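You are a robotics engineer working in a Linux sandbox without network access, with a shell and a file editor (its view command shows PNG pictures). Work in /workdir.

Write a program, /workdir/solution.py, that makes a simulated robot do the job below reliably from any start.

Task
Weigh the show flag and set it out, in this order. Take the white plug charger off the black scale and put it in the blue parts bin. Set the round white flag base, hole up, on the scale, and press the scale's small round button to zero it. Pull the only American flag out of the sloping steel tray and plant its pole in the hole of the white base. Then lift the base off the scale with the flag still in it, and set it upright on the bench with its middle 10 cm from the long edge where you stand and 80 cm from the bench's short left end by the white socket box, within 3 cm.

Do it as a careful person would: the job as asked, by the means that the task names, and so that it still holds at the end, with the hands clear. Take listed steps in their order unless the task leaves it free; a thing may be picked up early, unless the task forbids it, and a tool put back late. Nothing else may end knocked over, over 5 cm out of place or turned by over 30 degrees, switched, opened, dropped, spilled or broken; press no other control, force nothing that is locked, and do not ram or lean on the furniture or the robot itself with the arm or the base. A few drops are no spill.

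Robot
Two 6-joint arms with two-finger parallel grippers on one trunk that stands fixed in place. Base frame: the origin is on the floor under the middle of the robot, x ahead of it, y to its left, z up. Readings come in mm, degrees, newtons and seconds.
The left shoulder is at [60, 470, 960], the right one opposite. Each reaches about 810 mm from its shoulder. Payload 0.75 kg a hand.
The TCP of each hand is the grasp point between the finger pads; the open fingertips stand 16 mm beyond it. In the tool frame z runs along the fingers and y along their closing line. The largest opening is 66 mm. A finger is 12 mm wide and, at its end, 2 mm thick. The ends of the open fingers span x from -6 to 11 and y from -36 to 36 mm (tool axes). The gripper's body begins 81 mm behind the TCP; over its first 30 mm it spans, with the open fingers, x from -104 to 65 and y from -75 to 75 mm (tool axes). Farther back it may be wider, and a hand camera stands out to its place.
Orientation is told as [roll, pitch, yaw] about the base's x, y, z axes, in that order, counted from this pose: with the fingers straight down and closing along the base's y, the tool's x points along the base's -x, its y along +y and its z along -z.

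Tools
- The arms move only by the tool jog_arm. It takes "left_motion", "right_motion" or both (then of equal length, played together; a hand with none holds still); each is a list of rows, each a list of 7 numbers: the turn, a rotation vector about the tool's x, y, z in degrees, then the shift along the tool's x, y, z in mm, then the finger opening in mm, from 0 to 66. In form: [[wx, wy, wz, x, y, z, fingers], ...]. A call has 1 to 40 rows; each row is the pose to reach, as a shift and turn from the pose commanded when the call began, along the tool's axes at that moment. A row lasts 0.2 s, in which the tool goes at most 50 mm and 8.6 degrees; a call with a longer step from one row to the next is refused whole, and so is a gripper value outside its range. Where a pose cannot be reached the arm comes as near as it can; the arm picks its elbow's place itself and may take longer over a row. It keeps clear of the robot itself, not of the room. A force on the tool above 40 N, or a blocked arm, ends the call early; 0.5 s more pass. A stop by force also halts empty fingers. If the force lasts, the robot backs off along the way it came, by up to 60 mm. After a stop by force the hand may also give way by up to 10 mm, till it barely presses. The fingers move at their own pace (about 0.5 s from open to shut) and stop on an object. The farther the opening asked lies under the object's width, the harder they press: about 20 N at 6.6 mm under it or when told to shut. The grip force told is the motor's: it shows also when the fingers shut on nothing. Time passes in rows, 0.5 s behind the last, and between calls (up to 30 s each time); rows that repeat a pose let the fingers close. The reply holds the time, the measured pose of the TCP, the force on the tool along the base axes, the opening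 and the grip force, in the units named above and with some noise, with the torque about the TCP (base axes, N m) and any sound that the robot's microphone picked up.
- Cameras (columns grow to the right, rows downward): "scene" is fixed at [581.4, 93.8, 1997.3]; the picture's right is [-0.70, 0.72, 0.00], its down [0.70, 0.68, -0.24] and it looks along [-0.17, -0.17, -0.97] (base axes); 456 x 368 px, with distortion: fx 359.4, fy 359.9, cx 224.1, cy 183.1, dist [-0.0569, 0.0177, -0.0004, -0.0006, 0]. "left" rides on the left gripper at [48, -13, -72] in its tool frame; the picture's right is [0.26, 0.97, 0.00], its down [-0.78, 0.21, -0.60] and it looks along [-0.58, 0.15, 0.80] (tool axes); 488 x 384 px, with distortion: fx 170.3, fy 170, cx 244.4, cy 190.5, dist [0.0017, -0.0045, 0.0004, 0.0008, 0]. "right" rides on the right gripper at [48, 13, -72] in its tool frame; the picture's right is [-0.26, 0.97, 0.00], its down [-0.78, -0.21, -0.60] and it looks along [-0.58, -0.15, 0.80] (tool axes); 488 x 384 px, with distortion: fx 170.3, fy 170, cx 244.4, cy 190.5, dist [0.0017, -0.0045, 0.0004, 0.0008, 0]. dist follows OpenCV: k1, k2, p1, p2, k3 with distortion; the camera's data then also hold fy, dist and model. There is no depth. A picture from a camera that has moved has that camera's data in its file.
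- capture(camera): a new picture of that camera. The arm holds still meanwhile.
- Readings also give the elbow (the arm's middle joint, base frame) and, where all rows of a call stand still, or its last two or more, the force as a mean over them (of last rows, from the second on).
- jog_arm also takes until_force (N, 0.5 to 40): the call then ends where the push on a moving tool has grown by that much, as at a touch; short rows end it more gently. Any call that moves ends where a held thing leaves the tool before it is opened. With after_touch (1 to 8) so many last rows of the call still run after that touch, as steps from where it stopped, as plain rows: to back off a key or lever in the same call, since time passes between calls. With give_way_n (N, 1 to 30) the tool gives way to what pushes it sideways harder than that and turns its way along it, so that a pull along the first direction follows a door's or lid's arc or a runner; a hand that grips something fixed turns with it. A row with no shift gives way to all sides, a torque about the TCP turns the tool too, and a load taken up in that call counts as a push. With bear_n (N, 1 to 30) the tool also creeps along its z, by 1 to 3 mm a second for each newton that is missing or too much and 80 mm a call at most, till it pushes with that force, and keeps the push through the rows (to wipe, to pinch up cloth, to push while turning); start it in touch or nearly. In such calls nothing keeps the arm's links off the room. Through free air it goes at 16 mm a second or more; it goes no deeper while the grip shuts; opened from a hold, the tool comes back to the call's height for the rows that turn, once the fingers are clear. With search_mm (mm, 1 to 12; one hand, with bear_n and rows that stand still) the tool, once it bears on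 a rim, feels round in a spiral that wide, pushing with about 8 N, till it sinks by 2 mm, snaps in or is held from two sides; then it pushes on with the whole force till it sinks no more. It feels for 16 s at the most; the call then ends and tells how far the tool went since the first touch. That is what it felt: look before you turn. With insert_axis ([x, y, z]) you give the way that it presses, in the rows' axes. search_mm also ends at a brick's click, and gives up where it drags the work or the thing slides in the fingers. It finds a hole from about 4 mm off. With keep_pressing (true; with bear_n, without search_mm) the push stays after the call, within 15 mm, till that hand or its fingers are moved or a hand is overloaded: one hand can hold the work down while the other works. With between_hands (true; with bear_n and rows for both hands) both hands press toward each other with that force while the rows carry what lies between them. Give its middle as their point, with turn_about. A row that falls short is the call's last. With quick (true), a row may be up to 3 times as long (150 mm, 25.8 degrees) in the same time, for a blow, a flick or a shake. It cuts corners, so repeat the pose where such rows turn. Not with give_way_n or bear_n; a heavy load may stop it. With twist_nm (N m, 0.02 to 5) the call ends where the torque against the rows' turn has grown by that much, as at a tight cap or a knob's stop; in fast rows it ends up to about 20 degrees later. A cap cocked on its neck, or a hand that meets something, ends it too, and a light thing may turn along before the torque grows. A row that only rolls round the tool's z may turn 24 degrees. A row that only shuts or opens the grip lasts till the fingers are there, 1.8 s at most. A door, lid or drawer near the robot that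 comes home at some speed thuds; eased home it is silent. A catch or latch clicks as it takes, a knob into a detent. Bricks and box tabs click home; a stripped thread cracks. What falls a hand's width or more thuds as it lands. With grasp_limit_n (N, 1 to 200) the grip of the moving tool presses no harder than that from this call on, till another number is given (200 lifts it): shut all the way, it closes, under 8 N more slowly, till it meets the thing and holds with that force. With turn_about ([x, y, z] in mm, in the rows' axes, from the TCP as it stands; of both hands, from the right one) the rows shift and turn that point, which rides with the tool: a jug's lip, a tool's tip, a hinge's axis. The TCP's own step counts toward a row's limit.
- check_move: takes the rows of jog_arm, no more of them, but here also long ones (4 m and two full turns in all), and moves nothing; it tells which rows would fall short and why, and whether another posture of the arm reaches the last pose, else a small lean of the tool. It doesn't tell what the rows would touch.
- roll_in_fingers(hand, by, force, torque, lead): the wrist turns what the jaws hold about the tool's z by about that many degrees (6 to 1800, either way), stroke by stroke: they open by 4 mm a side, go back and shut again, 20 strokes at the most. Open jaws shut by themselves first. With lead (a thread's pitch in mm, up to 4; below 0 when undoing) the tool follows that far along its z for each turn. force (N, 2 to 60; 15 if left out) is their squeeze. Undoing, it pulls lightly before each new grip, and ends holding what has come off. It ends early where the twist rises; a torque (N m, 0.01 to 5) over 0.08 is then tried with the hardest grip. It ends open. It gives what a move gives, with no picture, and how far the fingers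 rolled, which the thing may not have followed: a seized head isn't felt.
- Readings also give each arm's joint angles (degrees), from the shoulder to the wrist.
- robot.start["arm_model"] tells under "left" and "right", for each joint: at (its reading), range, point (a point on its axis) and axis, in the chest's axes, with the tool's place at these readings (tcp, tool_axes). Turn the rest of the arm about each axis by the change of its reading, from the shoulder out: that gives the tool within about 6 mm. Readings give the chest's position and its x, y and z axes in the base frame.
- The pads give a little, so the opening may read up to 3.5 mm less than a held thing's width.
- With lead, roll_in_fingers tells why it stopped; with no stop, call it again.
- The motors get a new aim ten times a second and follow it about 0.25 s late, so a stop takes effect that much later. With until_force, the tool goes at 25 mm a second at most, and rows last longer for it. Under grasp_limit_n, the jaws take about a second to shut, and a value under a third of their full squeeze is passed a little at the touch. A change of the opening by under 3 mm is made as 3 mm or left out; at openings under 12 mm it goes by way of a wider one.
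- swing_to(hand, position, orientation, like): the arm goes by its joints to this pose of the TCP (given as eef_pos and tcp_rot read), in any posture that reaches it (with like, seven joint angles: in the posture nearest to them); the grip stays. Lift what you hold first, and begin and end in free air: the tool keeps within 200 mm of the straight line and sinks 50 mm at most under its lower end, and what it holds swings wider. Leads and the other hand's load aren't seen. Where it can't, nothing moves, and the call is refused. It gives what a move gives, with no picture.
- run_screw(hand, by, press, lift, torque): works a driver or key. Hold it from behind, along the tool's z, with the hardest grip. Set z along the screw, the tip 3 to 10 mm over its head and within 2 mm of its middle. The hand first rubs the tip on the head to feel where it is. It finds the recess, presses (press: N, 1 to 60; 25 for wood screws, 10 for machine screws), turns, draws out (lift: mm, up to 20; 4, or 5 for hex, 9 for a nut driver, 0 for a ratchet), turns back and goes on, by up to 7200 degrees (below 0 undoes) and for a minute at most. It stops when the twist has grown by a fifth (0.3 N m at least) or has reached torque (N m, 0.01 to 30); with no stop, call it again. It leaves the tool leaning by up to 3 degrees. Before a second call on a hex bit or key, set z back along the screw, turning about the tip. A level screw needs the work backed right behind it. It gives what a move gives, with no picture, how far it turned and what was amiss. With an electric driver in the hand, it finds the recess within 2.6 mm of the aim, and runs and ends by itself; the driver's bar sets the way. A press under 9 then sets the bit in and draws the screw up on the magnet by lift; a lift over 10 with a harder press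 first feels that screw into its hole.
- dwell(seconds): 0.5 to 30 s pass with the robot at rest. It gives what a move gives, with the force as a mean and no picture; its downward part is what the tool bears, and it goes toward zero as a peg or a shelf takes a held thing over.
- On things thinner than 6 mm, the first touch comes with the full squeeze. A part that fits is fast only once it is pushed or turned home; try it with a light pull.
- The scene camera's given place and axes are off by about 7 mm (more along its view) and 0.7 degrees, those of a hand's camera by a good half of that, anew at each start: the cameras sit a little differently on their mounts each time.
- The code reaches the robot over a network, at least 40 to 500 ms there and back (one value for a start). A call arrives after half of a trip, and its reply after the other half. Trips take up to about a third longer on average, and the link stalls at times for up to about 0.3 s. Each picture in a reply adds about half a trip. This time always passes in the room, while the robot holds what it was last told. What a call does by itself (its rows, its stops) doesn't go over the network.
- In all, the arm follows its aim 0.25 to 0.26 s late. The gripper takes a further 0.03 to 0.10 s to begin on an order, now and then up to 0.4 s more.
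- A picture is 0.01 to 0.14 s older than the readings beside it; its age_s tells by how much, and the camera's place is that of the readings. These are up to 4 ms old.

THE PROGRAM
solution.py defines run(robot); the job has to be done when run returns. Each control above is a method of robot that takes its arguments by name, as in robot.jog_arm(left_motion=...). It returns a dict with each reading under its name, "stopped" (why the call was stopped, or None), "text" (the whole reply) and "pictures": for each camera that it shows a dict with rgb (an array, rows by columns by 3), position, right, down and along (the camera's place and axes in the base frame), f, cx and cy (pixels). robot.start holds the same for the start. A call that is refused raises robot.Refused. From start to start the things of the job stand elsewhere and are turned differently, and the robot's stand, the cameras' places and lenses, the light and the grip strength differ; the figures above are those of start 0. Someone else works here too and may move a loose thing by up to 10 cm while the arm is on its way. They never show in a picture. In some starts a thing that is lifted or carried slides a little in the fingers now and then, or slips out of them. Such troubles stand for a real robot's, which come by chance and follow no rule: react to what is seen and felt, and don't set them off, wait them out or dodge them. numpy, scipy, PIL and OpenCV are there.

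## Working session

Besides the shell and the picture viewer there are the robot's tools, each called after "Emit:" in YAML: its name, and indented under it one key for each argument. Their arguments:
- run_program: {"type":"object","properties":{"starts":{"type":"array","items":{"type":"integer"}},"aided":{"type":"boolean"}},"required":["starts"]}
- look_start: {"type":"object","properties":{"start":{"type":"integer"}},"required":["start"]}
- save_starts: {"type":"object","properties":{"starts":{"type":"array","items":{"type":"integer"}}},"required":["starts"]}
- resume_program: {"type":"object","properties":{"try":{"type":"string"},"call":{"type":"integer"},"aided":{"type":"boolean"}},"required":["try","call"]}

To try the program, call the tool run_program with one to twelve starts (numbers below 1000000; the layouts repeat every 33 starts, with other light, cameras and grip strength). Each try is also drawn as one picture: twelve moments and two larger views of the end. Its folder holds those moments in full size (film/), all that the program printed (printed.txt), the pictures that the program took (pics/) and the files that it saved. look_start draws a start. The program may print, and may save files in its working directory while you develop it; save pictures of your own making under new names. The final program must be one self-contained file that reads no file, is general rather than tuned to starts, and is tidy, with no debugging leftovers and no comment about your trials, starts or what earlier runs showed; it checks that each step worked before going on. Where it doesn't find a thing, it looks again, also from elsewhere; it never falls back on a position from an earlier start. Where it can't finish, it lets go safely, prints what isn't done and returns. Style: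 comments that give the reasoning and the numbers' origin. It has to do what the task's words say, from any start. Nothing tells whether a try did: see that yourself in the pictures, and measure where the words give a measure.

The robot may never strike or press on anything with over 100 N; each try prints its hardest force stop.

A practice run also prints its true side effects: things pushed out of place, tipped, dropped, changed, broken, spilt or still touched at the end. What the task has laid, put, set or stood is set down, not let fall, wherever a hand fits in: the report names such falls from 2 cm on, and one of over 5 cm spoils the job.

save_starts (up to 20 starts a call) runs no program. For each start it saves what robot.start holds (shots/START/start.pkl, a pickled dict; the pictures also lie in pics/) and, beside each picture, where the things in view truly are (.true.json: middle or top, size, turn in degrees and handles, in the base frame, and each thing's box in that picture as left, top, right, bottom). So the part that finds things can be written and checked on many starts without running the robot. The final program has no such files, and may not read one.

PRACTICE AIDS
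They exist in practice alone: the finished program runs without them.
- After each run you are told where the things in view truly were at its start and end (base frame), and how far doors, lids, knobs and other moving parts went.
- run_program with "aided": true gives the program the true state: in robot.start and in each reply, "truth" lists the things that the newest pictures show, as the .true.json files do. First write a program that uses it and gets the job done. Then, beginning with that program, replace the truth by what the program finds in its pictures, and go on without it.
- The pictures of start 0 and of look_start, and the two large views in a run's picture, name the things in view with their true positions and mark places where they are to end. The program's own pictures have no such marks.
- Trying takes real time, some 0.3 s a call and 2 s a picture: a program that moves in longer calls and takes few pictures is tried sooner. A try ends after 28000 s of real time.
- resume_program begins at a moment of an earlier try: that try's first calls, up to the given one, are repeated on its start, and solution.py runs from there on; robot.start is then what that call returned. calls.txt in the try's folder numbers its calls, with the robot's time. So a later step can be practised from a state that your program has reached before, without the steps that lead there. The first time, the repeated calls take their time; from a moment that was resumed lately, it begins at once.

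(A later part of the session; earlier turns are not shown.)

```bash
cd /workdir && cat src/50_arm.py src/70_cell.py
```

```text
# ---------------------------------------------------------------------------------------------
# Driving one arm
# ---------------------------------------------------------------------------------------------

WIDE = 66.0                                     # the fingers' largest opening
FAST, GENTLE, SLOW = 40.0, 22.0, 7.0            # top speeds in mm per row; jog_arm allows 50


class Arm:
    """Moves an arm along planned joint angles in spite of its sag and friction.

    All poses and angles that pass in and out are true ones; only the rows sent are the motors'.
    """

    def __init__(self, side, link):
        self.side, self.link = side, link
        self.gap = min(self.width, WIDE)                    # as last ordered
        self.command = read_pose(link.reply, side)          # rows count from here
        self.command_known = False
        self.lag_trim = np.zeros((2, 6))

    @property
    def errors(self):
        return self.link.calibration.joint_errors(self.side)

    @property
    def told_joints(self):
        """From the told pose, which is finer than the told angles, unless that is ambiguous."""
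        rough = read_joints(self.link.reply, self.side)
        fine = joints_for(self.side, read_pose(self.link.reply, self.side))
        return fine if np.abs(fine - rough).max() < 4 else rough

    @property
    def joints(self):
        return self.told_joints + self.errors

    @property
    def pose(self):
        return tool_at(self.side, self.joints)

    @property
    def width(self):
        return self.link.reply[self.side + "_finger_gap"]

    def lag_band(self, joints):
        """How far each joint rests from its command after turning forward, and after turning back.

        Measured by stepping each joint to and fro. The shoulder's figure grows with the arm's
        overhang; lag_trim holds what the moves of this run add to the figures.
        """
        elbow, wrist, _ = links(self.side, joints)
        overhang = sum(np.linalg.norm((point - SHOULDER[self.side])[:2]) for point in (elbow, wrist)) / 2
        band = np.array([[-0.17, 0.4, 0.15, -0.2, -0.2, -0.3],
                         [0.17, 0.83 + 0.0041 * overhang, 0.95, 0.2, 0.4, 0.3]]) + self.lag_trim
        return band[0], np.maximum(band[1], band[0])

    def sync(self):
        """At the start and after a stop the command is unknown: orders the present pose outright."""
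        if self.command_known:
            return
        joints = self.told_joints
        joints = joints - np.mean(self.lag_band(joints), 0)
        self.command = tool_at(self.side, joints)
        angles = Rotation.from_matrix((self.command @ aim(0, 0))[:3, :3]).as_euler("xyz", degrees=True)
        self.link.call("swing_to", hand=self.side, position=pos(self.command).tolist(), orientation=angles.tolist(),
                       like=np.insert(joints * SENSE[self.side], 2, 0).tolist())
        self.command_known = True

    def send(self, commands, **options):
        """Plays commanded poses as rows, with more rows put in where a step would be too long."""
        poses = [self.command]
        for pose in commands:
            step = inverse(poses[-1]) @ pose
            count = int(max(np.linalg.norm(pos(step)) / 48, np.linalg.norm(turn_of(step)) / 8.2)) + 1
            poses.extend(blend(poses[-1], pose, np.arange(1, count + 1) / count))
        for first in range(1, len(poses), 40):
            steps = inverse(self.command) @ np.array(poses[first:first + 40])
            rows = np.c_[turn_of(steps), pos(steps), np.full(len(steps), self.gap)]
            reply = self.link.call("jog_arm", **{self.side + "_motion": rows.tolist()}, **options)
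            self.command = self.command @ steps[-1]
            trouble = next((words for words in reply if "out of reach" in words or "leant" in words), reply["stopped"])
            if trouble:
                self.command_known = False
                raise Setback(f"{self.side} arm: {trouble}")

    def follow(self, leg, speed, learn=False):
        """Goes from where the arm is along a leg of joint angles.

        With the elbow under some 45 degrees, friction alone can read as 40 N and stop the arm.
        Each new try then gets it a degree or two farther.
        """
        for tries in itertools.count(1):
            try:
                return self._play(leg, speed, learn)
            except Setback as stop:
                if tries == 6 or "force" not in str(stop) or self.joints[2] > 50:
                    raise
                leg = leg[np.argmin(np.linalg.norm((leg[:-1] - self.joints) * JOINT_LEVER, axis=1)):]

    def _play(self, leg, speed, learn):
        """Sends a leg as rows that ease in and out, and that lead each joint by its lag."""
        self.sync()
        leg = np.vstack([self.joints, leg[1:]]) - self.errors
        tools = tool_at(self.side, leg)
        steps = inverse(tools[:-1]) @ tools[1:]
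        travel = np.max([np.linalg.norm(pos(steps), axis=1), 6 * np.linalg.norm(turn_of(steps), axis=1),
                         4 * np.abs(np.diff(leg, axis=0)).max(1)], 0)
        travel *= np.interp(leg[1:, 2], [36, 55], [2.2, 1])     # stretched, friction reads as a large force
        along = np.r_[0, np.cumsum(travel + 1e-6)]
        count = int(max(1.6 * along[-1] / speed, np.sqrt(along[-1] / 2))) + 1
        marks = along[-1] * (1 - np.cos(np.pi * np.arange(count + 1) / count)) / 2
        wanted = np.array([np.interp(marks, along, angles) for angles in leg.T]).T
        # A joint that turns round stands still until its command has crossed the band of lag, so
        # the command crosses it within the first tenth of a degree.
        lag = np.nan_to_num(leg[0] - joints_for(self.side, self.command))
        commands = []
        for before, joints in zip(wanted, wanted[1:]):
            low, high = self.lag_band(joints)
            change = joints - before
            lag = np.where(change > 0, np.maximum(lag - 20 * change, np.minimum(low, lag + 20 * change)),
                           np.minimum(lag - 20 * change, np.maximum(high, lag + 20 * change)))
            commands.append(joints - lag)
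        self.send(tool_at(self.side, np.array(commands)))
        if learn:
            at_edge = np.abs(np.array([low, high]) - lag) < 0.02
            gain = np.array([0.5, 0.6, 0.6, 0.2, 0.4, 0.2])     # the roll joints read noisily
            self.lag_trim = np.clip(self.lag_trim + at_edge * gain * (self.told_joints - wanted[-1]), -1, 1)

    def glide(self, pose, speed=SLOW, learn=False):
        """Takes the tool straight to a pose."""
        leg = joints_for(self.side, blend(self.pose, pose, np.linspace(0, 1, 25)))
        if not np.isfinite(leg).all() or np.abs(np.diff(leg, axis=0)).max() > 25:
            raise Setback(f"the {self.side} arm has no straight way to {pos(pose).round()}")
        self.follow(leg, speed, learn)

    def settle(self, pose, within=1.5, speed=SLOW):
        """The same, and corrects what the readings then show to be missing."""
        for _ in range(4):
            self.glide(pose, speed, learn=True)
            if np.linalg.norm(pos(self.pose) - pos(pose)) < within:
                break

    def rest(self):
        """Takes the lead off the joints. With it, friction lets them creep on by some mm in ten seconds."""
        self.sync()
        joints = self.told_joints
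        self.send([tool_at(self.side, joints - np.mean(self.lag_band(joints), 0))])

    def press(self, force, back):
        """Pushes straight down till something clicks or it bears with a force, then rises by back."""
        self.sync()
        down, clicks = -UP @ self.command[:3, :3], self.link.clicks
        try:
            for _ in range(6):
                if self.link.clicks == clicks:
                    self.send([self.command] * 2, bear_n=force, insert_axis=down.tolist())
            self.send([raised(self.command, back * k / 4) for k in range(1, 5)])
        finally:
            self.command_known = False      # the robot has shifted it to make the force

    def fingers(self, gap, **options):
        self.sync()
        self.gap = float(np.clip(gap, 0, WIDE))
        self.send([self.command], **options)


class Link:
    """The calls to the robot, with its latest readings and the calibration that corrects them."""

    def __init__(self, robot):
        self.robot, self.reply, self.calibration = robot, robot.start, Calibration()
        self.clicks = 0         # how many the microphone has picked up

    def call(self, name, **arguments):
        try:
            self.reply = getattr(self.robot, name)(**arguments)
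        except self.robot.Refused as refusal:
            raise Setback(f"{name} was refused: {refusal}") from None
        self.clicks += "click" in str(self.reply.get("heard"))
        return self.reply

    def view(self, camera):
        view = View(camera, self.robot.capture(camera=camera)["pictures"][camera], self.reply)
        self.calibration.place([view])
        return view


# ---------------------------------------------------------------------------------------------
# The robot in its room: safe moves and looks
# ---------------------------------------------------------------------------------------------

# The share of an outline that lies on edges is 0.6 to 0.9 for the thing itself, and for chance
# clutter mostly under 0.3.
GOOD_FIT, POOR_FIT = 0.5, 0.3


def combos(*axes):
    """All combinations of the values on these axes, as one flat array per axis."""
    return [values.ravel() for values in np.meshgrid(*axes, indexing="ij")]


def cheapest(costs):
    """The index of the least cost in an array of any shape."""
    return np.unravel_index(np.argmin(costs), np.shape(costs))


def pointing(target, azimuth, tilt, distance, roll=0.0):
    """Tool poses that point at a target, which the hand's camera then sees just clear of the fingers."""
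    distance = np.asarray(distance, float)
    return shift(target) @ aim(azimuth, tilt, roll) @ shift(np.stack([0 * distance - 8, 0 * distance, -distance], -1))


class Cell:
    """Both arms, and what is known of the things around them."""

    def __init__(self, robot):
        self.link = Link(robot)
        self.arms = {side: Arm(side, self.link) for side in SIDES}
        self.bench = None
        self.things = {}                                # name: pose, of what stands free
        self.held = {side: {} for side in SIDES}        # name: pose in the tool's axes
        self.lost = set()                               # things whose noted pose is only a guess
        self.setbacks = 0                               # in the present step
        self.daring = 0                                 # how many mm lower an arm may pass over the tray
        self.rng = np.random.default_rng(0)

    def varied(self, costs):
        """After a setback chance has a say in each choice, so that a plan that failed is not just repeated."""
        return costs + self.rng.uniform(0, 0.5 * self.setbacks, np.shape(costs))

    def space(self, side, without=(), gap=None, planning=False):
        """The obstacles for an arm; when planning ahead, without its load and the other arm."""
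        boxes = furniture_boxes(self.bench, self.daring)
        for name, pose in self.things.items():
            if name not in without:
                boxes += thing_boxes(name, pose)
        if "scale" not in self.things:
            # Until the things are found, the tray's place is rough too, and the flag stands in it.
            boxes += [box(self.bench, (-40, 400), (-1000, -150), (0, 70)),
                      box(self.bench @ TRAY, (-125, 25), (-110, 25), (0, 260))]
        gap = self.arms[side].width if gap is None else gap
        if planning:
            return Space(side, gap, boxes)
        other = self.arms[OTHER[side]]
        return Space(side, gap, boxes, arm_balls(other.side, other.joints, other.width, self.load(other.side)),
                     self.load(side))

    def load(self, side, names=THING_BALLS):
        return np.vstack([NO_BALLS] + [moved_balls(pose, THING_BALLS[name])
                                       for name, pose in self.held[side].items() if name in names])

    def holder(self, name):
        return next((side for side in SIDES if name in self.held[side]), None)

    def attach(self, side, names):
        for name in names:
            self.held[side][name] = inverse(self.arms[side].pose) @ self.things.pop(name)

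    def detach(self, side):
        """Notes that a hand has let go. The charger or the base then stands level on the bench or the scale."""
        poses, self.held[side] = {name: self.arms[side].pose @ pose for name, pose in self.held[side].items()}, {}
        landing = np.eye(4)
        for name in {"charger", "base"} & set(poses):
            pose = poses[name]
            floor = BENCH_TOP + SCALE_HEIGHT * self.on_scale(pos(pose))
            landing = shift([*pos(pose)[:2], floor]) @ turn("z", bearing(pose[:3, 0])) @ inverse(pose)
        self.things.update({name: landing @ pose for name, pose in poses.items()})

    # Moves

    def travel(self, side, pose, margins=(22, 15, 9), speed=FAST):
        """Takes a hand to a pose by any free way, with the widest margin that leaves one."""
        arm = self.arms[side]
        start, goal = np.clip(arm.joints, JOINT_LOW, JOINT_HIGH), joints_for(side, pose)
        for margin in margins:
            legs = joint_path(self.space(side), start, goal, margin)
            if legs:
                for leg in legs:
                    arm.follow(leg, speed if margin == margins[0] else GENTLE)
                return
        raise Setback(f"the {side} arm finds no free way to {pos(pose).round()}")

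    def carry(self, side, pose):
        """The same with what it holds kept upright, and as low as the things in the way allow.

        Should it slip, it then lands on its underside. The base with the flag goes slowly, or the
        hand would run on into the pole.
        """
        arm, held = self.arms[side], self.held[side]
        start = tool_at(side, np.clip(arm.joints, JOINT_LOW + 0.3, JOINT_HIGH - 0.3))
        for headroom, margin in ((10, 14), (70, 14), (70, 7), (200, 7)):
            legs = upright_path(self.space(side), start, pose, margin, max(start[2, 3], pose[2, 3]) + headroom)
            if legs:
                for leg in legs:
                    arm.follow(leg, 1.3 * SLOW if "base" in held and "pole" in held else GENTLE)
                return
        if "base" in held:
            raise Setback(f"the {side} arm finds no way to carry the base to {pos(pose).round()}")
        self.travel(side, pose, speed=GENTLE)

    def park(self, side):
        """Folds an arm up above its shoulder, turned a little outward, away from the other's work."""
        joints = np.array([10 if side == "left" else -10, -38, 95, 0, 100, 0])
        if np.abs(self.arms[side].joints - joints).max() > 6:
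            self.travel(side, tool_at(side, joints), (35, 24, 14, 8))

    # Looks

    def view(self, camera):
        view = self.link.view(camera)
        for side in SIDES:
            view.hide_balls(moved_balls(self.arms[side].pose, self.load(side, ("charger", "base"))), 3)
        if camera == "scene" and "cloth" in self.things:
            view.hide_balls(moved_balls(self.things["cloth"], THING_BALLS["cloth"]))
        return view

    def eye(self, side):
        return apply(self.arms[side].pose, [CAMERA_BALL[side][:3]])[0]

    def viewpoints(self, side, target, distance, tilts, size, unlike, reserved):
        """Poses with a free sight of a place, the best first, and their costs.

        They lie at about that distance and, if there is room, in other directions than the eyes given.
        They also keep clear of the reserved balls, where the other arm is going to be.
        """
        azimuth, tilt, far, roll = combos(np.arange(-180, 180, 15), tilts, distance * np.array([1, 1.3, 1.7, 2.2, 3]),
                                          [0, -60, 60, 180])
        poses = pointing(target, azimuth, tilt, far, roll)
        eyes = apply(poses, [CAMERA_BALL[side][:3]])[:, 0]
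        space = self.space(side)
        space.balls = np.vstack([space.balls, reserved - [0, 0, 0, 10]])
        cost = self.varied(space.strain(poses, 25) + 2 * np.log(far / distance) + np.abs(roll) / 300)
        for eye in unlike:
            cost += 6 * (unit((eyes - target)[:, :2]) @ unit((eye - target)[:2])) ** 2
        return ((poses[k], cost[k]) for k in np.argsort(cost)[:np.isfinite(cost).sum()]
                if space.in_sight(eyes[k], target, size))

    def go_look(self, sides, target, distance=110.0, tilts=(0, 15, 30, 45), size=60.0, unlike=(), reserved=NO_BALLS):
        """Points whichever of these hands gets the best view at a place, and tells which."""
        best = [(*first, side) for side in sides
                if (first := next(self.viewpoints(side, target, distance, tilts, size, unlike, reserved), None))]
        if not best:
            raise Setback(f"no hand can get a look at {np.round(target)}")
        pose, _, side = min(best, key=lambda option: option[1])
        self.travel(side, pose, (25, 17, 9))
        return side

    def look_at(self, *arguments, **options):
        return self.view(self.go_look(*arguments, **options))

    def survey_poses(self, side, count):
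        """Poses that look at the bench's front strip, with the wrist bent in many different ways."""
        tries, rng = 4000, self.rng
        spots = apply(self.bench, rng.uniform([60, -860, 0], [380, -400, 0], (tries, 3)))
        distance = rng.uniform(130, 380, tries)
        poses = pointing(spots, bearing(spots - SHOULDER[side]) + rng.uniform(-70, 70, tries),
                         rng.uniform(-15, 50, tries), distance, rng.uniform(-150, 150, tries))
        joints = joints_for(side, poses)
        free = self.space(side, planning=True).clearance(joints) > 55
        free &= ((joints > [-80, -35, 48, -110, 25, -150]) & (joints < [80, 70, 145, 110, 115, 150])).all(1)
        if free.sum() < count:
            raise Setback(f"the {side} hand has too few places to look from")
        poses, joints, worth = poses[free], joints[free], distance[free] ** -0.7
        spread = joints / [25, 30, 50, 45, 30, 70]
        chosen = [int(np.argmax(worth))]
        while len(chosen) < count:
            chosen.append(int(np.argmax(cdist(spread, spread[chosen]).min(1) * worth)))
        tour, here = [], self.arms[side].joints
        while chosen:
            chosen.sort(key=lambda k: -np.linalg.norm((joints[k] - here) * JOINT_LEVER))
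            tour.append(chosen.pop())
            here = joints[tour[-1]]
        return poses[tour]

    # Keeping track of the things

    def on_scale(self, point):
        return "scale" in self.things and (np.abs(apply(inverse(self.things["scale"]), [point])[0, :2]) < [108, 84]).all()

    def relocate(self, name, pose):
        """Notes a thing's new pose; what stands on the scale or in the base has gone with it."""
        old = self.things.get(name, pose)
        if name == "base":
            pose = pose @ turn("z", bearing((inverse(pose) @ old)[:3, 0]))      # pictures don't tell its heading
        riders = [rider for rider, place in self.things.items() if rider in THING_BALLS and (
            name == "scale" and self.on_scale(pos(place)) or name == "base" and np.linalg.norm(pos(place) - pos(old)) < 15)]
        self.things.update({rider: pose @ inverse(old) @ self.things[rider] for rider in riders})
        self.things[name] = pose
        self.lost.discard(name)

    def search(self, name, views, middle, reach):
        """Looks for a thing near a place, on the bench or on the scale; tells whether it was found."""
        look, area = APPEARANCES[name], middle[:2, None] + np.outer(np.broadcast_to(reach, 2), [-1, 1])
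        floors = (0.0, SCALE_HEIGHT) if name in THING_BALLS else (0.0,)
        guesses = [pose for floor in floors for pose in likely_poses(look, views, area, BENCH_TOP + floor)
                   if len(floors) == 1 or self.on_scale(pos(pose)) == (floor > 0)]
        if name == "base" and name in self.lost:
            guesses += likely_leans(views, self.things["scale"])
        fits = [fit for guess in guesses if (fit := fit_outline(look, views, guess))[1] >= GOOD_FIT]
        if fits:
            self.relocate(name, max(fits, key=lambda fit: fit[1])[0])
        return bool(fits)

    def refit(self, name, views):
        """Tells whether the views show a thing where it was last known, and if so refines its pose."""
        pose, share = fit_outline(APPEARANCES[name], views, self.things[name])
        if share >= GOOD_FIT:
            self.relocate(name, pose)
        return share >= GOOD_FIT

    def is_missing(self, name, view):
        return fit_outline(APPEARANCES[name], [view], self.things[name])[1] < POOR_FIT

    def watch(self):
        """Someone may move things at any time: looks for those that the scene camera misses at their place."""
        scene = self.view("scene")
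        for name in APPEARANCES:
            if name in self.things and (name in self.lost or self.is_missing(name, scene)):
                self.look_for(name)

    def look_for(self, name):
        """Finds a thing within 130 mm of where it was last known, with new looks from changing directions."""
        sides = [side for side in SIDES if not self.held[side]]
        self.lost.add(name)
        print('   look_for', name)  # DEV
        views = []
        for distance in (110, 110, 200, 300):
            views.append(self.look_at(sides, pos(self.things[name]), distance, size=90, unlike=[v.eye for v in views]))
            if self.refit(name, views[-1:]) or len(views) > 1 and self.search(name, views, pos(self.things[name]), 130):
                return
        raise Setback(f"the {name} is not to be seen")

    def make_sure(self, side, name):
        """With a hand poised at a thing, tells the small move that its pose needs; a setback if it is a large one."""
        arm, planned = self.arms[side], self.things[name]
        poised, own, scene = arm.pose, self.view(side), self.view("scene")
        if self.is_missing(name, scene) or not (self.refit(name, [own]) or self.refit(name, [scene])):
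            self.look_for(name)         # glare or the hand itself may only have hidden it
        change = inverse(planned) @ self.things[name]
        if np.linalg.norm(pos(change)) > 10 or np.linalg.norm(turn_of(change)) > 10:
            raise Setback(f"the {name} has been moved")
        if not self.held[OTHER[side]]:
            self.park(OTHER[side])
        if np.linalg.norm(pos(arm.pose) - pos(poised)) > 5:
            self.travel(side, poised)
        return self.things[name] @ inverse(planned)
```

```bash
cd /workdir && cat src/80_move.py src/90_job.py
```

```text
# ---------------------------------------------------------------------------------------------
# Picking things up and setting them down
# ---------------------------------------------------------------------------------------------

HOVER = 55.0                # how far before a grip the hand stops for a last look
EMPTY = 0.9                 # on nothing the fingers read as ordered; shut on the flag's pole, 1.5 mm more at least
HEADINGS = turn("z", np.arange(0, 360, 5))


@dataclass
class Handling:
    """The ways to pick a thing up."""

    names: tuple            # the thing, and what comes along with it
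    grips: np.ndarray       # tool poses in its own axes
    guises: np.ndarray      # poses, in its own axes, that the fingers may take it to have
    penalties: np.ndarray   # what each guise costs
    width: float            # between the fingers
    release: float          # the opening that lets it go
    round: bool             # whether any heading is as good as another


def charger_handling():
    """Across its body, from either end; if the reach needs it, a little off its middle, askew or leaning sideways.

    A hand that leans sideways grips higher, so that its lower finger clears the pan.
    """
    azimuth, tilt, roll = combos([0, 180], [0, 12, 24, 35, 45, 55], [0, 180])
    askew, along, lean = combos([0, -10, 10, -20, 20], [0, -6, 6], [0, -14, 14])
    guises = (shift(np.c_[along, 0 * along, 15 + 0.45 * abs(lean)]) @ turn("z", askew) @ turn("x", lean)
              @ shift(-15 * UP))
    return Handling(("charger",), backed(raised(aim(azimuth, tilt, roll), 15), 4), guises,
                    (askew / 10) ** 2 + abs(along) / 30 + abs(lean) / 4, CHARGER_WIDTH, 46, False)


def base_handling(with_flag):
    """By its hub, as the disc is wider than the hand opens. Past a flag the hand has to lean far.

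    The fingertips reach some 9 mm beyond the hub's axis; short of that, they squeeze it out forward.
    """
    tilts = np.array([58, 63] if with_flag else [15, 30, 42, 52, 60])
    grips = backed(shift([4, 0, 24]) @ aim(0 * tilts, tilts), 8)
    return Handling(("base", "pole", "cloth") if with_flag else ("base",), grips,
                    HEADINGS, np.zeros(len(HEADINGS)), 22, 56, True)


def flip_costs(side, tools, joints):
    """What it costs to get between tool poses and a posture: a wrist that has to flip over makes a wide detour."""
    return np.nan_to_num(np.abs(joints_for(side, tools) - joints)[..., 3]) / 60


@dataclass
class Destination:
    """Where a thing may be set down."""

    poses: np.ndarray
    costs: np.ndarray
    lift: float             # from how high it is lowered
    final: bool = True


class Mover(Cell):
    """Plans and carries out transfers, by way of a free spot on the bench where no one arm can do it."""

    def site_strain(self, side, way, poses, lift, taking):
        """The strain, for each pose of a thing and each grip, of taking it up or setting it down."""
        space = self.space(side, way.names[:2] if taking else way.names, WIDE if taking else way.release, True)
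        tools = poses[..., None, :, :] @ way.grips
        strain = space.line_strain(tools, lift * UP)
        if taking or way.round:
            free = np.isfinite(strain)
            strain[free] = np.maximum(strain[free], space.approach_strain(tools[free], HOVER))
        return strain

    def taking_costs(self, way, poses):
        """For each arm, each pose of a thing and each grip, the cost of taking it up in its best guise."""
        guises = poses[..., None, :, :] @ way.guises
        return np.array([(self.site_strain(side, way, guises, 30, True) + way.penalties[:, None]).min(-2)
                         for side in SIDES])

    def setting_costs(self, side, way, destination):
        return self.site_strain(side, way, destination.poses, destination.lift, False) + destination.costs[:, None]

    def crowding(self, poses, names):
        """How near things at each of these poses come to others on the bench: about 1 where they touch."""
        balls = moved_balls(poses, np.vstack([THING_BALLS[name] for name in names]))
        room = self.space("left", names, planning=True).gaps(balls.reshape(-1, 4))[1:].min(0)
        return np.exp(-room.reshape(balls.shape[:-1]).min(-1) / 20)

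    def free_spots(self, names):
        """Spots on the bench's front strip and on the scale's pan with room for a thing and the fingers round it."""
        strip = apply(self.bench, level_grid((55, 340), (-930, -350), 0, 35).reshape(-1, 3))
        pan = apply(self.things["scale"], level_grid((-38, 60), (-48, 49), SCALE_HEIGHT, 32).reshape(-1, 3))
        return np.vstack([spots[self.space("left", (*names, support), planning=True)
                                .gaps(np.c_[spots + 30 * UP, np.zeros(len(spots))])[1:].min(0) > 55]
                          for spots, support in ((strip, "bench"), (pan, "scale"))])

    def stopovers(self, way, destination):
        """Free spots, each at the cost of going on from there with the better arm; the bench is preferred."""
        spots = self.free_spots(way.names)
        spots = spots[np.argsort(np.linalg.norm(spots[:, :2] - [450, 0], axis=1))[:36]]     # both arms reach there
        poses = shift(spots)[:, None] @ HEADINGS[::1 if way.round else 3]
        onward = np.min([(self.site_strain(side, way, poses, 30, True)
                          + self.setting_costs(side, way, destination).min(0)).min(-1) for side in SIDES], 0)
        if way.round:
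            onward[:] = onward.min(1, keepdims=True, initial=np.inf)
        onward += 1 + 2 * (spots[:, 2:] > BENCH_TOP + 1)
        useful = np.isfinite(onward)
        return Destination(poses[useful], onward[useful], 30, final=False)

    def plan_transfer(self, way, destination):
        """The arm, the grip (as a handling with only that one) and the place for a thing's next move."""
        for self.daring in (0, 6, 11):      # the arms' balls are some mm thicker than the arms
            taking, best = self.taking_costs(way, self.things[way.names[0]]), (np.inf,)
            for direct in (True, False):
                place = destination if direct else self.stopovers(way, destination)
                setting = [self.setting_costs(side, way, place).min(0, initial=np.inf) for side in SIDES]
                costs = self.varied(taking + setting)
                if costs.min() < best[0]:
                    side, grip = cheapest(costs)
                    best = costs.min(), SIDES[side], replace(way, grips=way.grips[[grip]]), place
                if best[0] < 6:     # no way with a stopover costs less
                    break
            if np.isfinite(best[0]):
                return best[1:]
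        raise Setback(f"no arm can move the {way.names[0]} from where it is")

    def take(self, side, way, destination):
        """Grips a thing, in the one way given and ready for its destination, and lifts it a little."""
        arm, name = self.arms[side], way.names[0]
        self.park(OTHER[side])
        arm.fingers(WIDE)
        guises = self.things[name] @ way.guises
        costs = self.site_strain(side, way, guises, 30, True)[:, 0] + way.penalties
        last = destination.poses[np.argmin(self.setting_costs(side, way, destination))] @ way.grips[0]
        costs += flip_costs(side, guises @ way.grips[0], joints_for(side, last))
        tool = guises[np.argmin(self.varied(costs))] @ way.grips[0]
        self.travel(side, backed(tool, HOVER))
        tool = self.make_sure(side, name) @ tool
        arm.settle(backed(tool, 25), 2)
        arm.settle(tool, 2)
        arm.fingers(way.width - 11)     # the full squeeze; shut, they would snap onto the pole if the base slipped
        if not -6 < arm.width - way.width < 8:
            raise Setback(f"the fingers shut to {arm.width:.0f} mm, not on the {name}")
        self.attach(side, way.names)
        arm.glide(raised(arm.pose, 30))
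        if name == "base" and has_tipped(self.link.view(side), arm.pose @ self.held[side][name], arm.pose):
            arm.glide(tool)
            arm.fingers(way.release)
            self.detach(side)
            raise Setback("the base tips in the fingers")

    def set_down(self, side, way, destination, support=None):
        """Carries what a hand holds to the best place of a destination, lowers it and lets go."""
        arm, name = self.arms[side], way.names[0]
        way = replace(way, grips=inverse(self.held[side][name])[None])
        costs = self.setting_costs(side, way, destination)[:, 0]
        if not np.isfinite(costs).any():
            raise Setback(f"the {side} arm cannot set the {name} down there")
        tools = destination.poses @ way.grips[0]
        costs += np.linalg.norm(turn_of(inverse(arm.pose) @ tools), axis=1) / 200 + flip_costs(side, tools, arm.joints)
        tool = tools[np.argmin(self.varied(costs))]
        self.carry(side, raised(tool, destination.lift))
        if support:
            tool = self.make_sure(side, support) @ tool
        arm.settle(raised(tool, 12), 2)
        if abs(arm.width - way.width) > 8:
            raise Setback(f"the {name} is no longer between the fingers")
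        arm.glide(raised(tool, -1.5))       # the soft arm then rests it with a newton or two
        arm.fingers(way.release)
        self.detach(side)
        arm.glide(backed(tool, HOVER) if way.round else raised(tool, destination.lift))

    def bring(self, way, destination, support=None):
        """Moves a thing to a destination, from where it stands or from the hand that holds it."""
        name = way.names[0]
        for _ in range(4):
            side, place = self.holder(name), destination
            if side is None:
                side, chosen, place = self.plan_transfer(way, destination)
                self.take(side, chosen, place)
            else:
                chosen = replace(way, grips=inverse(self.held[side][name])[None])
                if not np.isfinite(self.setting_costs(side, chosen, place)).any():
                    place = self.stopovers(way, destination)
            self.set_down(side, way, place, support if place.final else None)
            self.daring = 0
            if place.final:
                return side
            self.park(side)
        raise Setback(f"the {name} gets no nearer to its place")

    def recover(self):
        """After a setback: notes what has left the fingers, and draws empty hands clear."""
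        for side, arm in self.arms.items():
            held = self.held[side]
            if held and arm.width < arm.gap + EMPTY:
                self.detach(side)
                self.lost.update(held)
            if not self.held[side] and self.bench is not None:
                arm.fingers(max(arm.gap, min(arm.width + 25, WIDE)))
                ways = [backed(arm.pose, HOVER), raised(arm.pose, HOVER), raised(backed(arm.pose, 35), 35)]
                room = [self.space(side).clearance(joints_for(side, blend(arm.pose, way, [0, .3, .6, 1]))) for way in ways]
                best = int(np.argmax([along[1:].sum() for along in room]))
                if room[best][0] < min(15, room[best][-1]):
                    arm.glide(ways[best])


# ---------------------------------------------------------------------------------------------
# The job
# ---------------------------------------------------------------------------------------------

class Job(FlagBearer):
    """The steps of the task. Each can be begun again after a setback, and ends with a check."""

    def rough_bench(self):
        """The bench's corner as the scene camera shows it or, failing that, as all cameras do."""
        for cameras in (["scene"], ["scene", *SIDES]):
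            if (bench := find_bench([self.view(camera) for camera in cameras], 40)) is not None:
                return bench
        raise Setback("the bench is not to be seen")

    def survey(self):
        """Finds the bench and the things on it, and calibrates the arms on the way."""
        self.things, views = {}, []
        if self.bench is None:
            self.bench = self.rough_bench()
        for side in ("right", "left"):
            self.park(OTHER[side])
            for pose in self.survey_poses(side, 10):
                self.travel(side, pose, (50, 35, 20))
                views.append(self.view(side))
        self.park("left")
        views.append(self.view("scene"))
        if self.link.calibration.solve(views, self.bench) > 1.5:
            self.link.calibration = Calibration()
            raise Setback("the pictures do not agree with each other")
        self.bench = self.rough_bench()     # calibrated, the scene camera has it to 15 mm
        # The goal is measured from the bench's left end, which shows well only from high above.
        corner = [self.look_at(["left"], pos(self.bench @ shift([x, 0, 0])), 330, (0, 10, 20, 30), 400)
                  for x in (60, 330)]
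        self.park("left")
        bench = trim_bench(views + corner, self.bench)
        if bench is None:
            raise Setback("the bench's edges are not to be seen")
        self.bench = bench
        middle = pos(self.bench @ shift([220, -640, 0]))
        for name in APPEARANCES:
            if not self.search(name, views, middle, [220, 360]):
                self.things = {}
                raise Setback(f"the {name} is not to be seen")
        self.socket = self.bench @ TRAY @ shift(-SOCKET_DEPTH * UP) @ turn("z", -151)
        self.note_flag(self.socket)

    def bin_places(self):
        """On top of the loose parts, which reach up to 14 mm; a little higher or tipped where the hand needs it."""
        x, yaw, tip, above = combos([-22, -10, 0, 10, 22], np.arange(0, 360, 15), [-20, 0, 20], [0, 6])
        heights = 14 + 0.35 * abs(tip) + above
        poses = self.things["bin"] @ shift(np.c_[x, 0 * x, heights]) @ turn("z", yaw) @ turn("y", tip)
        return Destination(poses, abs(tip) / 20 + above / 5, 70)

    def charger_in_bin(self):
        place = self.things["bin"]
        view = self.look_at(SIDES, pos(place), 130, (0, 15))
        self.refit("bin", [view])
        area = white_area(view, apply(place, level_grid((-62, 62), (-42, 42), 25, 1)))
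        print('white', area)  # DEV
        return area > 700       # its narrow side is 42 x 24 mm

    def charger_to_bin(self):
        if not ("charger" in self.lost and self.charger_in_bin()):      # it may have slipped right into it
            self.watch()
            self.bring(charger_handling(), self.bin_places(), "bin")
            if not self.charger_in_bin():
                self.lost.add("charger")
                raise Setback("the charger is not in the bin")
        del self.things["charger"]

    def pan_places(self):
        x, y = combos([-22, 0], [-22, 0, 22])
        spots = self.things["scale"] @ shift(PAN + np.c_[x, y, 0 * x])
        planting = [self.planting_strain(side, spots[:, None] @ pole_grips(LOW_GRIP)).min(1) + extra
                    for side, extra in (("right", 0), ("left", 4))]     # the left hand needs a handover
        costs = np.minimum(np.min(planting, 0), 20) + np.hypot(x, y) / 60
        return Destination((spots[:, None] @ HEADINGS).reshape(-1, 4, 4), np.repeat(costs, len(HEADINGS)), 30)

    def base_to_scale(self):
        self.watch()
        side = self.bring(base_handling(False), self.pan_places(), "scale")
        if not self.refit("base", [self.view(side)]):
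            self.look_for("base")
        if np.abs(apply(inverse(self.things["scale"]), [pos(self.things["base"])])[0] - PAN).max() > 45:
            raise Setback("the base does not stand on the scale's pan")

    def shows_zero(self, side):
        """Whether the scale's display reads zero; glare may hide it, so it looks from several directions."""
        views = [self.view(side)]
        while True:
            self.refit("scale", views[-1:])
            print('zero', zero_likeness(views[-1], self.things["scale"]))  # DEV
            if zero_likeness(views[-1], self.things["scale"]) > 0.7:        # other numbers score under 0.5
                return True
            if len(views) == 4:
                return False
            views.append(self.look_at([side], pos(self.things["scale"] @ shift(DISPLAY)), 80, size=30,
                                      unlike=[view.eye for view in views[1:]]))

    def zero_scale(self):
        """Presses the button with shut fingers, as upright as the reach allows, and harder till it clicks."""
        self.watch()
        azimuth, tilt, roll = combos(np.arange(0, 360, 15), [0, 15, 30, 45], [0, 90, 180, 270])
        tips = np.c_[1.5 + 5 * np.cos(np.radians(roll)) * (tilt > 0), 0 * tilt, 16 + 0 * tilt]      # the lowest corner
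        tools = self.things["scale"] @ shift(BUTTON + 4 * UP) @ aim(azimuth, tilt, roll) @ shift(-tips)
        costs = np.array([self.space(side, gap=0, planning=True).line_strain(tools, 45 * UP) for side in SIDES])
        if not np.isfinite(costs).any():
            raise Setback("no hand can reach the scale's button")
        side, best = cheapest(self.varied(costs + tilt / 8))
        side, tool = SIDES[side], tools[best]
        arm = self.arms[side]
        self.park(OTHER[side])
        force, clicks = 8, self.link.clicks
        for _ in range(3):
            arm.fingers(0)
            self.travel(side, raised(tool, 45))
            tool = self.make_sure(side, "scale") @ tool
            arm.settle(tool, 1.5)
            arm.press(force, 60)
            arm.fingers(WIDE)
            self.link.call("dwell", seconds=2)      # the display is slow
            if self.shows_zero(side):
                return
            force += 10 * (self.link.clicks == clicks)
        if self.link.clicks == clicks:
            raise Setback("the scale does not go to zero")
        print("The scale's button clicked, but its display could not be read as zero.")

    def plant_flag(self):
        self.watch()
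        if self.socket is not None:
            if not self.holder("pole"):
                self.grip_in_socket()
            self.draw_out()
        side = self.holder("pole")
        if side:
            tools = self.things["base"] @ HEADINGS @ inverse(self.held[side]["pole"])
            if not np.isfinite(self.planting_strain(side, tools)).any():
                self.hand_over(side)
                side = OTHER[side]
            self.insert_pole(side)
            arm = self.arms[side]
            arm.fingers(POLE_OPENING)
            self.detach(side)
            arm.glide(backed(arm.pose, HOVER))
        self.link.call("dwell", seconds=4)      # the scale weighs the flag with no hand on it
        self.confirm_flag(OTHER[side or "left"])

    def goal_places(self):
        """The goal and spots round it, for when something is in the way; with any heading that leaves the cloth free."""
        x, y = combos([-12, 0, 12], [-12, 0, 12])
        poses = (self.bench @ shift(GOAL + np.c_[x, y, 0 * x]))[:, None] @ HEADINGS
        costs = 3 * self.crowding(poses, ("base", *FLAG)) + np.hypot(x, y)[:, None] / 6
        return Destination(poses.reshape(-1, 4, 4), costs.ravel(), 30)

    def set_out(self):
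        self.watch()
        goal = pos(self.bench @ shift(GOAL))
        if self.holder("base") or np.linalg.norm(pos(self.things["base"]) - goal) > 20:
            self.confirm_flag(self.bring(base_handling(True), self.goal_places()))
        print('goal miss', pos(self.things["base"]) - goal)  # DEV
        if np.linalg.norm(pos(self.things["base"]) - goal) > 20:     # the task allows 30; the rest is for errors
            raise Setback("the base does not stand at its goal")

    def clear_hands(self):
        """Sets down on a free spot whatever a step that failed has left in a hand, and parks the arms."""
        for side in SIDES:
            if held := self.held[side]:
                poses = (shift(self.free_spots(held))[:, None] @ HEADINGS[::3]).reshape(-1, 4, 4)
                way = charger_handling() if "charger" in held else base_handling("pole" in held)
                if way.names[0] not in held:        # a flag by itself is laid flat
                    way = replace(way, names=FLAG, width=POLE_WIDTH, release=POLE_OPENING, round=False)
                    poses = raised(poses, 22) @ aim(0, -25) @ held["pole"]
                self.set_down(side, way, Destination(poses, 3 * self.crowding(poses, way.names), 30))
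        if self.bench is not None:
            for side in SIDES:
                self.park(side)

    def persist(self, step, tries=6):
        """Does a step, beginning it again after each setback; tells whether it was done in the end."""
        for self.setbacks in range(tries):
            try:
                if self.setbacks:
                    self.recover()
                step()
                return True
            except (Setback, ValueError) as setback:        # the latter from a fit with too little to go by
                print(f"Setback: {setback}.")
        return False


def run(robot):
    job = Job(robot)
    steps = [(job.survey, "finding the things"),
             (job.charger_to_bin, "putting the charger into the bin"),
             (job.base_to_scale, "setting the base on the scale"),
             (job.zero_scale, "zeroing the scale"),
             (job.plant_flag, "planting the flag in the base"),
             (job.set_out, "setting the base with the flag at its place on the bench")]
    while steps and job.persist(steps[0][0]):
        _mark(job, steps[0][0].__name__)  # DEV
        steps.pop(0)
    if not job.persist(job.clear_hands):
        steps.append((job.clear_hands, "letting go and taking the hands clear"))
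    print("Not done: " + "; ".join(words for _, words in steps) + "." if steps else "The job is done.")
```

```bash
cd /workdir && cat src/85_flag.py; cat dev/log.py dev/state.py; cat ed.py
```

```text
# ---------------------------------------------------------------------------------------------
# Handling the flag
# ---------------------------------------------------------------------------------------------

FLAG = ("pole", "cloth")
POLE_OPENING = 30.0
# Grips are measured from the pole's foot. The low one just clears the tray. Two hands need 38 mm
# between them, and the lower one 42 for the hub.
LOW_GRIP, HIGH_GRIP, GRIP_SPACING = 55.0, 80.0, 38.0
POISE = 13.0        # with the foot this high over the hub, the holder's camera has both in its picture


def pole_grips(height):
    """Tool poses all round a pole. At this lean the hand clears the pole above, and its camera sees the foot."""
    return HEADINGS @ backed(raised(aim(0, 55), height), 5)


def likeliest_hole(misses):
    """Where the hole most likely lies, from its seen place, once the foot has met the rim at some spots.

    Light from one side shifts the pole's image, so sightings are off by some 0.8 mm, each the same way.
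    """
    spots = level_grid((-2, 2.1), (-2, 2.1), 0, 0.25).reshape(-1, 3)
    odds = np.exp(-(spots ** 2).sum(1) / (2 * 0.8 ** 2))
    for miss in misses:
        odds *= 1 - 0.5 * np.exp(-((spots - miss)[:, :2] ** 2).sum(1))
    return spots[np.argmax(odds)]


class FlagBearer(Mover):
    """Takes the flag by its bare pole, passes it from hand to hand and puts it into the base."""

    def __init__(self, robot):
        super().__init__(robot)
        self.socket = None      # the flag's pose in the tray, until it has been drawn out

    @property
    def flag(self):
        side = self.holder("pole")
        return self.arms[side].pose @ self.held[side]["pole"] if side else self.things["pole"]

    def note_flag(self, flag, side=None):
        """Notes the flag's pose: in that hand, or else standing free."""
        self.held = {hand: {} if "pole" in held else held for hand, held in self.held.items()}
        self.things = {name: pose for name, pose in self.things.items() if name not in FLAG}
        self.things.update(dict.fromkeys(FLAG, flag))
        if side:
            self.attach(side, FLAG)

    def recover(self):
        """Before anything else a held pole is drawn out of the base; one that has slipped early is in its socket."""
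        side = self.holder("pole")
        if side and self.socket is not None and self.arms[side].width < EMPTY:
            self.note_flag(self.socket)
        elif side and "base" in self.things and np.linalg.norm(self.foot[:2]) < 15 and self.foot[2] < 5:
            self.arms[side].glide(raised(self.arms[side].pose, POISE - self.foot[2]))
        super().recover()

    def grip_height(self, side):
        return pos(inverse(self.held[side]["pole"]))[2] - 5 * np.cos(np.radians(55))

    def planting_strain(self, side, tools):
        """The strain of planting and drawing back, for tool poses with the pole's foot at the base's underside."""
        space = self.space(side, ("base", *FLAG), POLE_OPENING, True)
        tools = raised(tools, HUB_HEIGHT - HOLE_DEPTH)
        return np.maximum(space.line_strain(tools, 60 * UP), space.approach_strain(tools, HOVER))

    def grip_pole(self, side, tool, sideways, span, search):
        """Closes a hand on the pole, aiming by its own view and by one from the side."""
        arm, grip = self.arms[side], inverse(self.flag) @ tool
        arm.fingers(POLE_OPENING)
        self.travel(side, backed(tool, HOVER))
        flag, count = fit_pole([sideways, self.view(side)], self.flag, span, search, 2)
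        if count < 2 or self.socket is not None and np.linalg.norm(turn_of(inverse(self.flag) @ flag)) > 3.5:
            raise Setback("the flag's pole is not to be seen")
        arm.settle(backed(flag @ grip, 25), 1.5)
        arm.settle(flag @ grip, 1.5)
        arm.fingers(0)
        if not EMPTY < arm.width < 2 * POLE_WIDTH:
            raise Setback(f"the fingers shut to {arm.width:.0f} mm, not on the pole")
        return flag

    def grip_in_socket(self):
        """Only the right hand reaches the tray. It grips high if it will have to pass the flag on."""
        self.note_flag(self.socket)
        direct = np.isfinite(self.planting_strain("right", self.things["base"] @ pole_grips(LOW_GRIP))).any()
        tools = self.flag @ pole_grips(LOW_GRIP if direct else HIGH_GRIP)
        costs = self.space("right", ("pole",), POLE_OPENING, True).approach_strain(tools, HOVER)
        tool, span = tools[np.argmin(self.varied(costs))], (SOCKET_DEPTH + 6, CLOTH_START - 25)
        self.park("left")
        eyes = [pos(backed(tool, 99))] * 2
        for _ in range(3):
            sideways = self.look_at(["right"], pos(self.flag @ shift(70 * UP)), 70, (52, 64, 76), 20, eyes)
            if sight_pole(sideways, self.flag, span, 12):
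                break
            eyes.append(sideways.eye)
        self.note_flag(self.grip_pole("right", tool, sideways, span, 12), "right")
        self.socket = self.flag

    def draw_out(self):
        """Pulls the pole from its socket in short steps, and sways a little where it sticks.

        It sits loosely but jams under a side load; a long pull would then strip the fingers up the pole.
        """
        arm, axis = self.arms["right"], self.socket[:3, 2]
        start = self.socket @ inverse(self.held["right"]["pole"])
        arm.rest()
        stalls = 0
        while (risen := (pos(arm.pose) - pos(start)) @ axis) < SOCKET_DEPTH + 3:
            if stalls > 5:
                arm.glide(start)
                self.detach("right")
                raise Setback("the flag sticks in its socket")
            sway = 1.5 * (-1) ** stalls * (stalls > 0)
            arm.glide(shift((risen + 8 + 3 * stalls) * axis) @ start @ shift([0, sway, 0]))
            stalls = stalls + 1 if (pos(arm.pose) - pos(start)) @ axis < risen + 3 else 0
            print(' pull %.0f' % risen + '!' * stalls, end='')  # DEV
        for height in (30, 45):
            arm.glide(shift((SOCKET_DEPTH + height) * axis) @ start)
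            if self.sight_foot("right"):
                self.socket = None
                return
        arm.glide(start)
        self.detach("right")
        raise Setback("the flag has not come out of its socket")

    def sight_foot(self, side):
        """Tells whether a hand's camera shows the foot of the pole it holds, and notes any slip."""
        view = self.view(side)
        flag, count = fit_pole([view], self.flag, (6, CLOTH_START - 15), 4, 2)
        height = foot_height(view, flag)
        print('   foot %d %.1f' % (count, height), end='')  # DEV
        if not (count and height > -22):
            return False
        self.note_flag(flag @ shift(height * UP), side)
        return True

    def hand_over(self, giver):
        """Passes the flag to the other hand, upright above the middle of the bench."""
        taker, height = OTHER[giver], self.grip_height(giver)
        grips = pole_grips(height - GRIP_SPACING if height > HIGH_GRIP - 8 else height + GRIP_SPACING)
        x, y = combos([420, 480, 540], [-100, 0, 100])
        flags = (shift(np.c_[x, y, 0 * x + BENCH_TOP + 100])[:, None] @ HEADINGS[::3]).reshape(-1, 4, 4)
        holds = flags @ inverse(self.held[giver]["pole"])
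        giving = self.space(giver, (), POLE_OPENING, True).approach_strain(holds, HOVER)
        space, options = self.space(taker, (), POLE_OPENING, True), []
        for k in np.flatnonzero(giving < 1):
            space.balls = arm_balls(giver, joints_for(giver, holds[k]), POLE_WIDTH, self.load(giver, ("cloth",)))
            options.append((giving[k] + space.approach_strain(flags[k] @ grips[::2], HOVER).min(), k))
        cost, best = min(options, default=(np.inf, 0))
        if not np.isfinite(cost):
            raise Setback("the hands find no place to meet")
        self.park(taker)
        self.carry(giver, holds[best])
        tools = self.flag @ grips
        tool = tools[np.argmin(self.space(taker, gap=POLE_OPENING).approach_strain(tools, HOVER))]
        self.arms[giver].rest()
        self.note_flag(self.grip_pole(taker, tool, self.view(giver), (4, height - 15), 8), taker)
        self.arms[giver].fingers(POLE_OPENING)
        self.arms[giver].glide(backed(self.arms[giver].pose, HOVER))
        self.park(giver)

    @property
    def mouth(self):
        return pos(self.things["base"]) + HUB_HEIGHT * UP

    @property
    def foot(self):
        """The place of the pole's foot, from the middle of the hole's mouth."""
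        return pos(self.flag) - self.mouth

    def foot_at(self, side, place):
        """The tool pose that holds the pole upright with its foot at such a place."""
        upright = swivel(np.degrees(np.cross(self.flag[:3, 2], UP)))
        return shift(self.mouth + place) @ upright @ shift(-pos(self.flag)) @ self.arms[side].pose

    def sight_in(self, side):
        """Refits the hub and the pole above it in the same two views, so that the cameras' errors cancel."""
        views, base = [self.view(side), self.view(OTHER[side])], self.things["base"]
        for _ in range(2):
            rays = [sight_hub(view, base) for view in views]
            if any(ray is None for ray in rays):
                return False
            # Each view tells only where the hub lies across its line of sight.
            across = np.cross(UP, rays)
            base = shift(np.linalg.solve([*across, UP], [*(across * [v.eye for v in views]).sum(1), base[2, 3]]))
        flag, count = fit_pole(views, self.flag, (5, CLOTH_START - 15), 8, 3)
        if count < 2:
            return False
        # The holder's view is the nearer one. It shows the foot as much too high as it shows the hub.
        too_high = (views[0].eye + rays[0] - self.mouth)[2]
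        rise = np.nan_to_num(foot_height(views[0], flag) - too_high)
        print('\n   sight base', (pos(base) - pos(self.things["base"]))[:2], 'foot', (pos(flag) - pos(self.flag))[:2], 'rise %.1f hi %.1f' % (rise, too_high), 'dist %.0f' % np.linalg.norm(rays[1]), 'cross %.0f' % wrap(bearing(rays[0]) - bearing(rays[1])), end='')  # DEV
        self.things["base"] = base
        self.note_flag(flag @ shift(rise * UP), side)
        return True

    def lower_foot(self, side, aside, depth, step):
        """Lowers the foot in steps, aiming anew at each, till it is that deep or stalls; tells the places passed.

        With short steps the soft arm bears lightly on the rim. Under a firm push, as for search_mm,
        the pole swings round in the fingers and shoves the base away.
        """
        track, stalls = [self.foot], 0
        # Above the rim, and at the first step, a stall is only the joints' friction.
        while track[-1][2] > -depth and stalls < (1 if len(track) > 2 and track[-1][2] < 3 else 3):
            height = track[-1][2] - step
            self.arms[side].glide(self.foot_at(side, aside + height * UP), learn=height > 1)
            track.append(self.foot)
            stalls = stalls + 1 if track[-2][2] - track[-1][2] < 1 else 0
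        print('  %.1f %.1f/%.1f>%.1f' % (*track[-min(len(track), 2)], track[-1][2]), end='')  # DEV
        return track

    def push_home(self, side, aside):
        """Lowers the pole to the hole's bottom, and sees that it stands in the hub and not beside it."""
        for step in (5, 5, 8, 12):
            if self.foot[2] > 3 - HOLE_DEPTH:
                self.lower_foot(side, aside, HOLE_DEPTH - 3, step)
                self.arms[side].rest()
        # The holder's own fingers now hide most of the pole from it, so each view counts for what it shows.
        views = [self.view(side), self.view(OTHER[side])]
        flag, _ = fit_pole(views, self.flag, (HOLE_DEPTH + 5, CLOTH_START - 15), 8, 3)
        hubs = [view.eye + ray for view in views if (ray := sight_hub(view, self.things["base"])) is not None]
        print('\n   deep', _, [apply(inverse(flag), [hub])[0] for hub in hubs])  # DEV
        return (self.foot[2] < -HOLE_DEPTH / 2 and len(hubs) > 0
                and np.linalg.norm(apply(inverse(flag), hubs)[:, :2], axis=1).max() < 6)    # beside it, 12

    def poise_pole(self, side):
        """Holds the foot over the hole, from a side that leaves the other hand a look across the holder's."""
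        arm, base = self.arms[side], self.things["base"]
        tools = base @ HEADINGS @ inverse(self.held[side]["pole"])
        alike = unit(tools[:, :2, 2]) @ unit((pos(base) - SHOULDER[OTHER[side]])[:2])
        costs = (self.planting_strain(side, tools) + alike ** 2
                 + np.linalg.norm(turn_of(inverse(arm.pose) @ tools), axis=1) / 300)
        self.park(OTHER[side])
        self.carry(side, raised(tools[np.argmin(self.varied(costs))], HUB_HEIGHT + 40))
        self.sight_foot(side)
        arm.settle(self.foot_at(side, POISE * UP), 2)
        arm.rest()

    def insert_pole(self, side):
        """Plants the held flag while the other hand watches from the side.

        The hole leaves about 1 mm of play and each move scatters by as much, so it takes a few tries.
        """
        arm = self.arms[side]
        self.poise_pole(side)
        seated = self.foot_at(side, -HOLE_DEPTH * UP)
        way = arm_balls(side, joints_for(side, np.array([seated, backed(seated, HOVER)])), POLE_OPENING)
        eyes = [self.eye(side)] * 3
        for _ in range(3):
            self.go_look([OTHER[side]], self.mouth + POISE * UP, 70, (52, 64, 76), 20, eyes, way.reshape(-1, 4))
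            self.arms[OTHER[side]].rest()
            misses = []
            while len(misses) < 9 and self.sight_in(side):
                aside = likeliest_hole(misses)
                track = self.lower_foot(side, aside, 5, 3.5)
                if self.foot[2] < -5 and self.push_home(side, aside):
                    return
                misses.append(np.mean(track[-3:][:2], 0))
                arm.glide(self.foot_at(side, POISE * UP))
                if self.foot[2] < POISE / 2:
                    arm.settle(self.foot_at(side, POISE * UP), 4)
                arm.rest()
            eyes.append(self.eye(OTHER[side]))
            self.look_for("base")
            if np.linalg.norm(self.foot[:2]) > 10:
                raise Setback("the base has been moved")
        raise Setback("the pole does not go into the hole")

    def confirm_flag(self, side):
        """Makes sure that the flag stands in the base, with more looks if the hand's own does not show it."""
        views = [self.view(side)]
        while True:
            if not self.refit("base", views):
                self.look_for("base")
            self.note_flag(raised(shift(pos(self.things["base"])), HUB_HEIGHT - HOLE_DEPTH)
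                           @ turn("z", bearing(self.flag[:3, 0])))
            if sight_pole(views[-1], self.flag, (HOLE_DEPTH + 4, 90), 7):
                return
            if len(views) == 4:
                raise Setback("the flag does not stand in the base")
            views.append(self.look_at(SIDES, pos(self.flag) + 45 * UP, 110, (45, 60), 40, [v.eye for v in views]))


import pickle as _pk, traceback as _tb, time as _tm
class _Logger:
    def __init__(s, robot):
        s._r = robot; s.start = robot.start; s.Refused = robot.Refused; s.log = [('start', None, robot.start)]; s.marks=[]
    def __getattr__(s, name):
        def f(**k):
            if _JOBS: _STATES[len(s.log)-1] = _state(_JOBS[0])
            r = getattr(s._r, name)(**k); s.log.append((name, k, r))
            if r.get('stopped'): print('   [%d] STOP' % (len(s.log)-1), r['stopped'][:110])
            for line in r.get('text', '').split('\n'):
                if line.split(':')[0].replace('left', '').replace('right', '') not in ('t', '_eef_pos', '_tcp_rot', '_ft_force', '_wrist_torque', '_finger_gap', '_gripper_force', '_joint angles', '_elbow', 'chest position', 'chest axes', " joints allow a turn about the tool's z of", '') and name != 'capture':
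                    if not (line.startswith(('stops so far', 'stopped in')) or 'mean' in line[:30]): print('   [%d] %s' % (len(s.log)-1, line[:200]))
            return r
        return f
_run = run
_JOBS = []
_init = Job.__init__
def _init2(self, robot): _init(self, robot); _JOBS.append(self)
Job.__init__ = _init2
def run(robot):
    np.set_printoptions(precision=2, suppress=True, linewidth=200)
    p = _Logger(robot); t0=_tm.process_time()
    try: _run(p)
    except Exception: print(_tb.format_exc()[-900:])
    finally:
        print('calls', len(p.log)-1, 'pics', sum(n=='capture' for n,_,_ in p.log), 'cpu %.0f' % (_tm.process_time()-t0))
        _pk.dump(p.log, open('log.pkl', 'wb')); _pk.dump(_STATES, open('states.pkl', 'wb'))
def _state(job):
    return dict(err=job.link.calibration.errors.copy(), bench=job.bench, things=dict(job.things), held={s: dict(h) for s, h in job.held.items()},
                arms={s: (a.gap, a.command, a.command_known, a.lag_trim.copy()) for s, a in job.arms.items()},
                extra={k: (set(v) if isinstance(v, set) else v) for k, v in vars(job).items() if isinstance(v, (int, float, bool, str, set, tuple, np.ndarray, type(None)))})
def _restore(job, run, key):
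    import pickle
    st = pickle.load(open(f'/workdir/runs/{run}/states.pkl', 'rb'))[key]
    job.link.calibration.errors = st['err']; job.bench = st['bench']; job.things = st['things']; job.held = st['held']; vars(job).update(st['extra'])
    for s, a in job.arms.items(): a.gap, a.command, a.command_known, a.lag_trim = st['arms'][s]
_STATES = {}
def _mark(job, name):
    import pickle
    n = len(job.link.robot.log) - 1
    _STATES[name] = _STATES[n] = _state(job)
    print('== [%d] %s' % (n, name))
class F:
    def __init__(s,p): s.p='/workdir/src/'+p; s.s=open(s.p).read()
    def __enter__(s): return s
    def __exit__(s,t,*a):
        if t is None: open(s.p,'w').write(s.s)
    def __call__(s,a,b):
        assert s.s.count(a)==1,(s.s.count(a),a)
        s.s=s.s.replace(a,b)
    def between(s,a,b,new):
        i=s.s.index(a); j=s.s.index(b,i) if b else len(s.s); s.s=s.s[:i]+new+s.s[j:]
```

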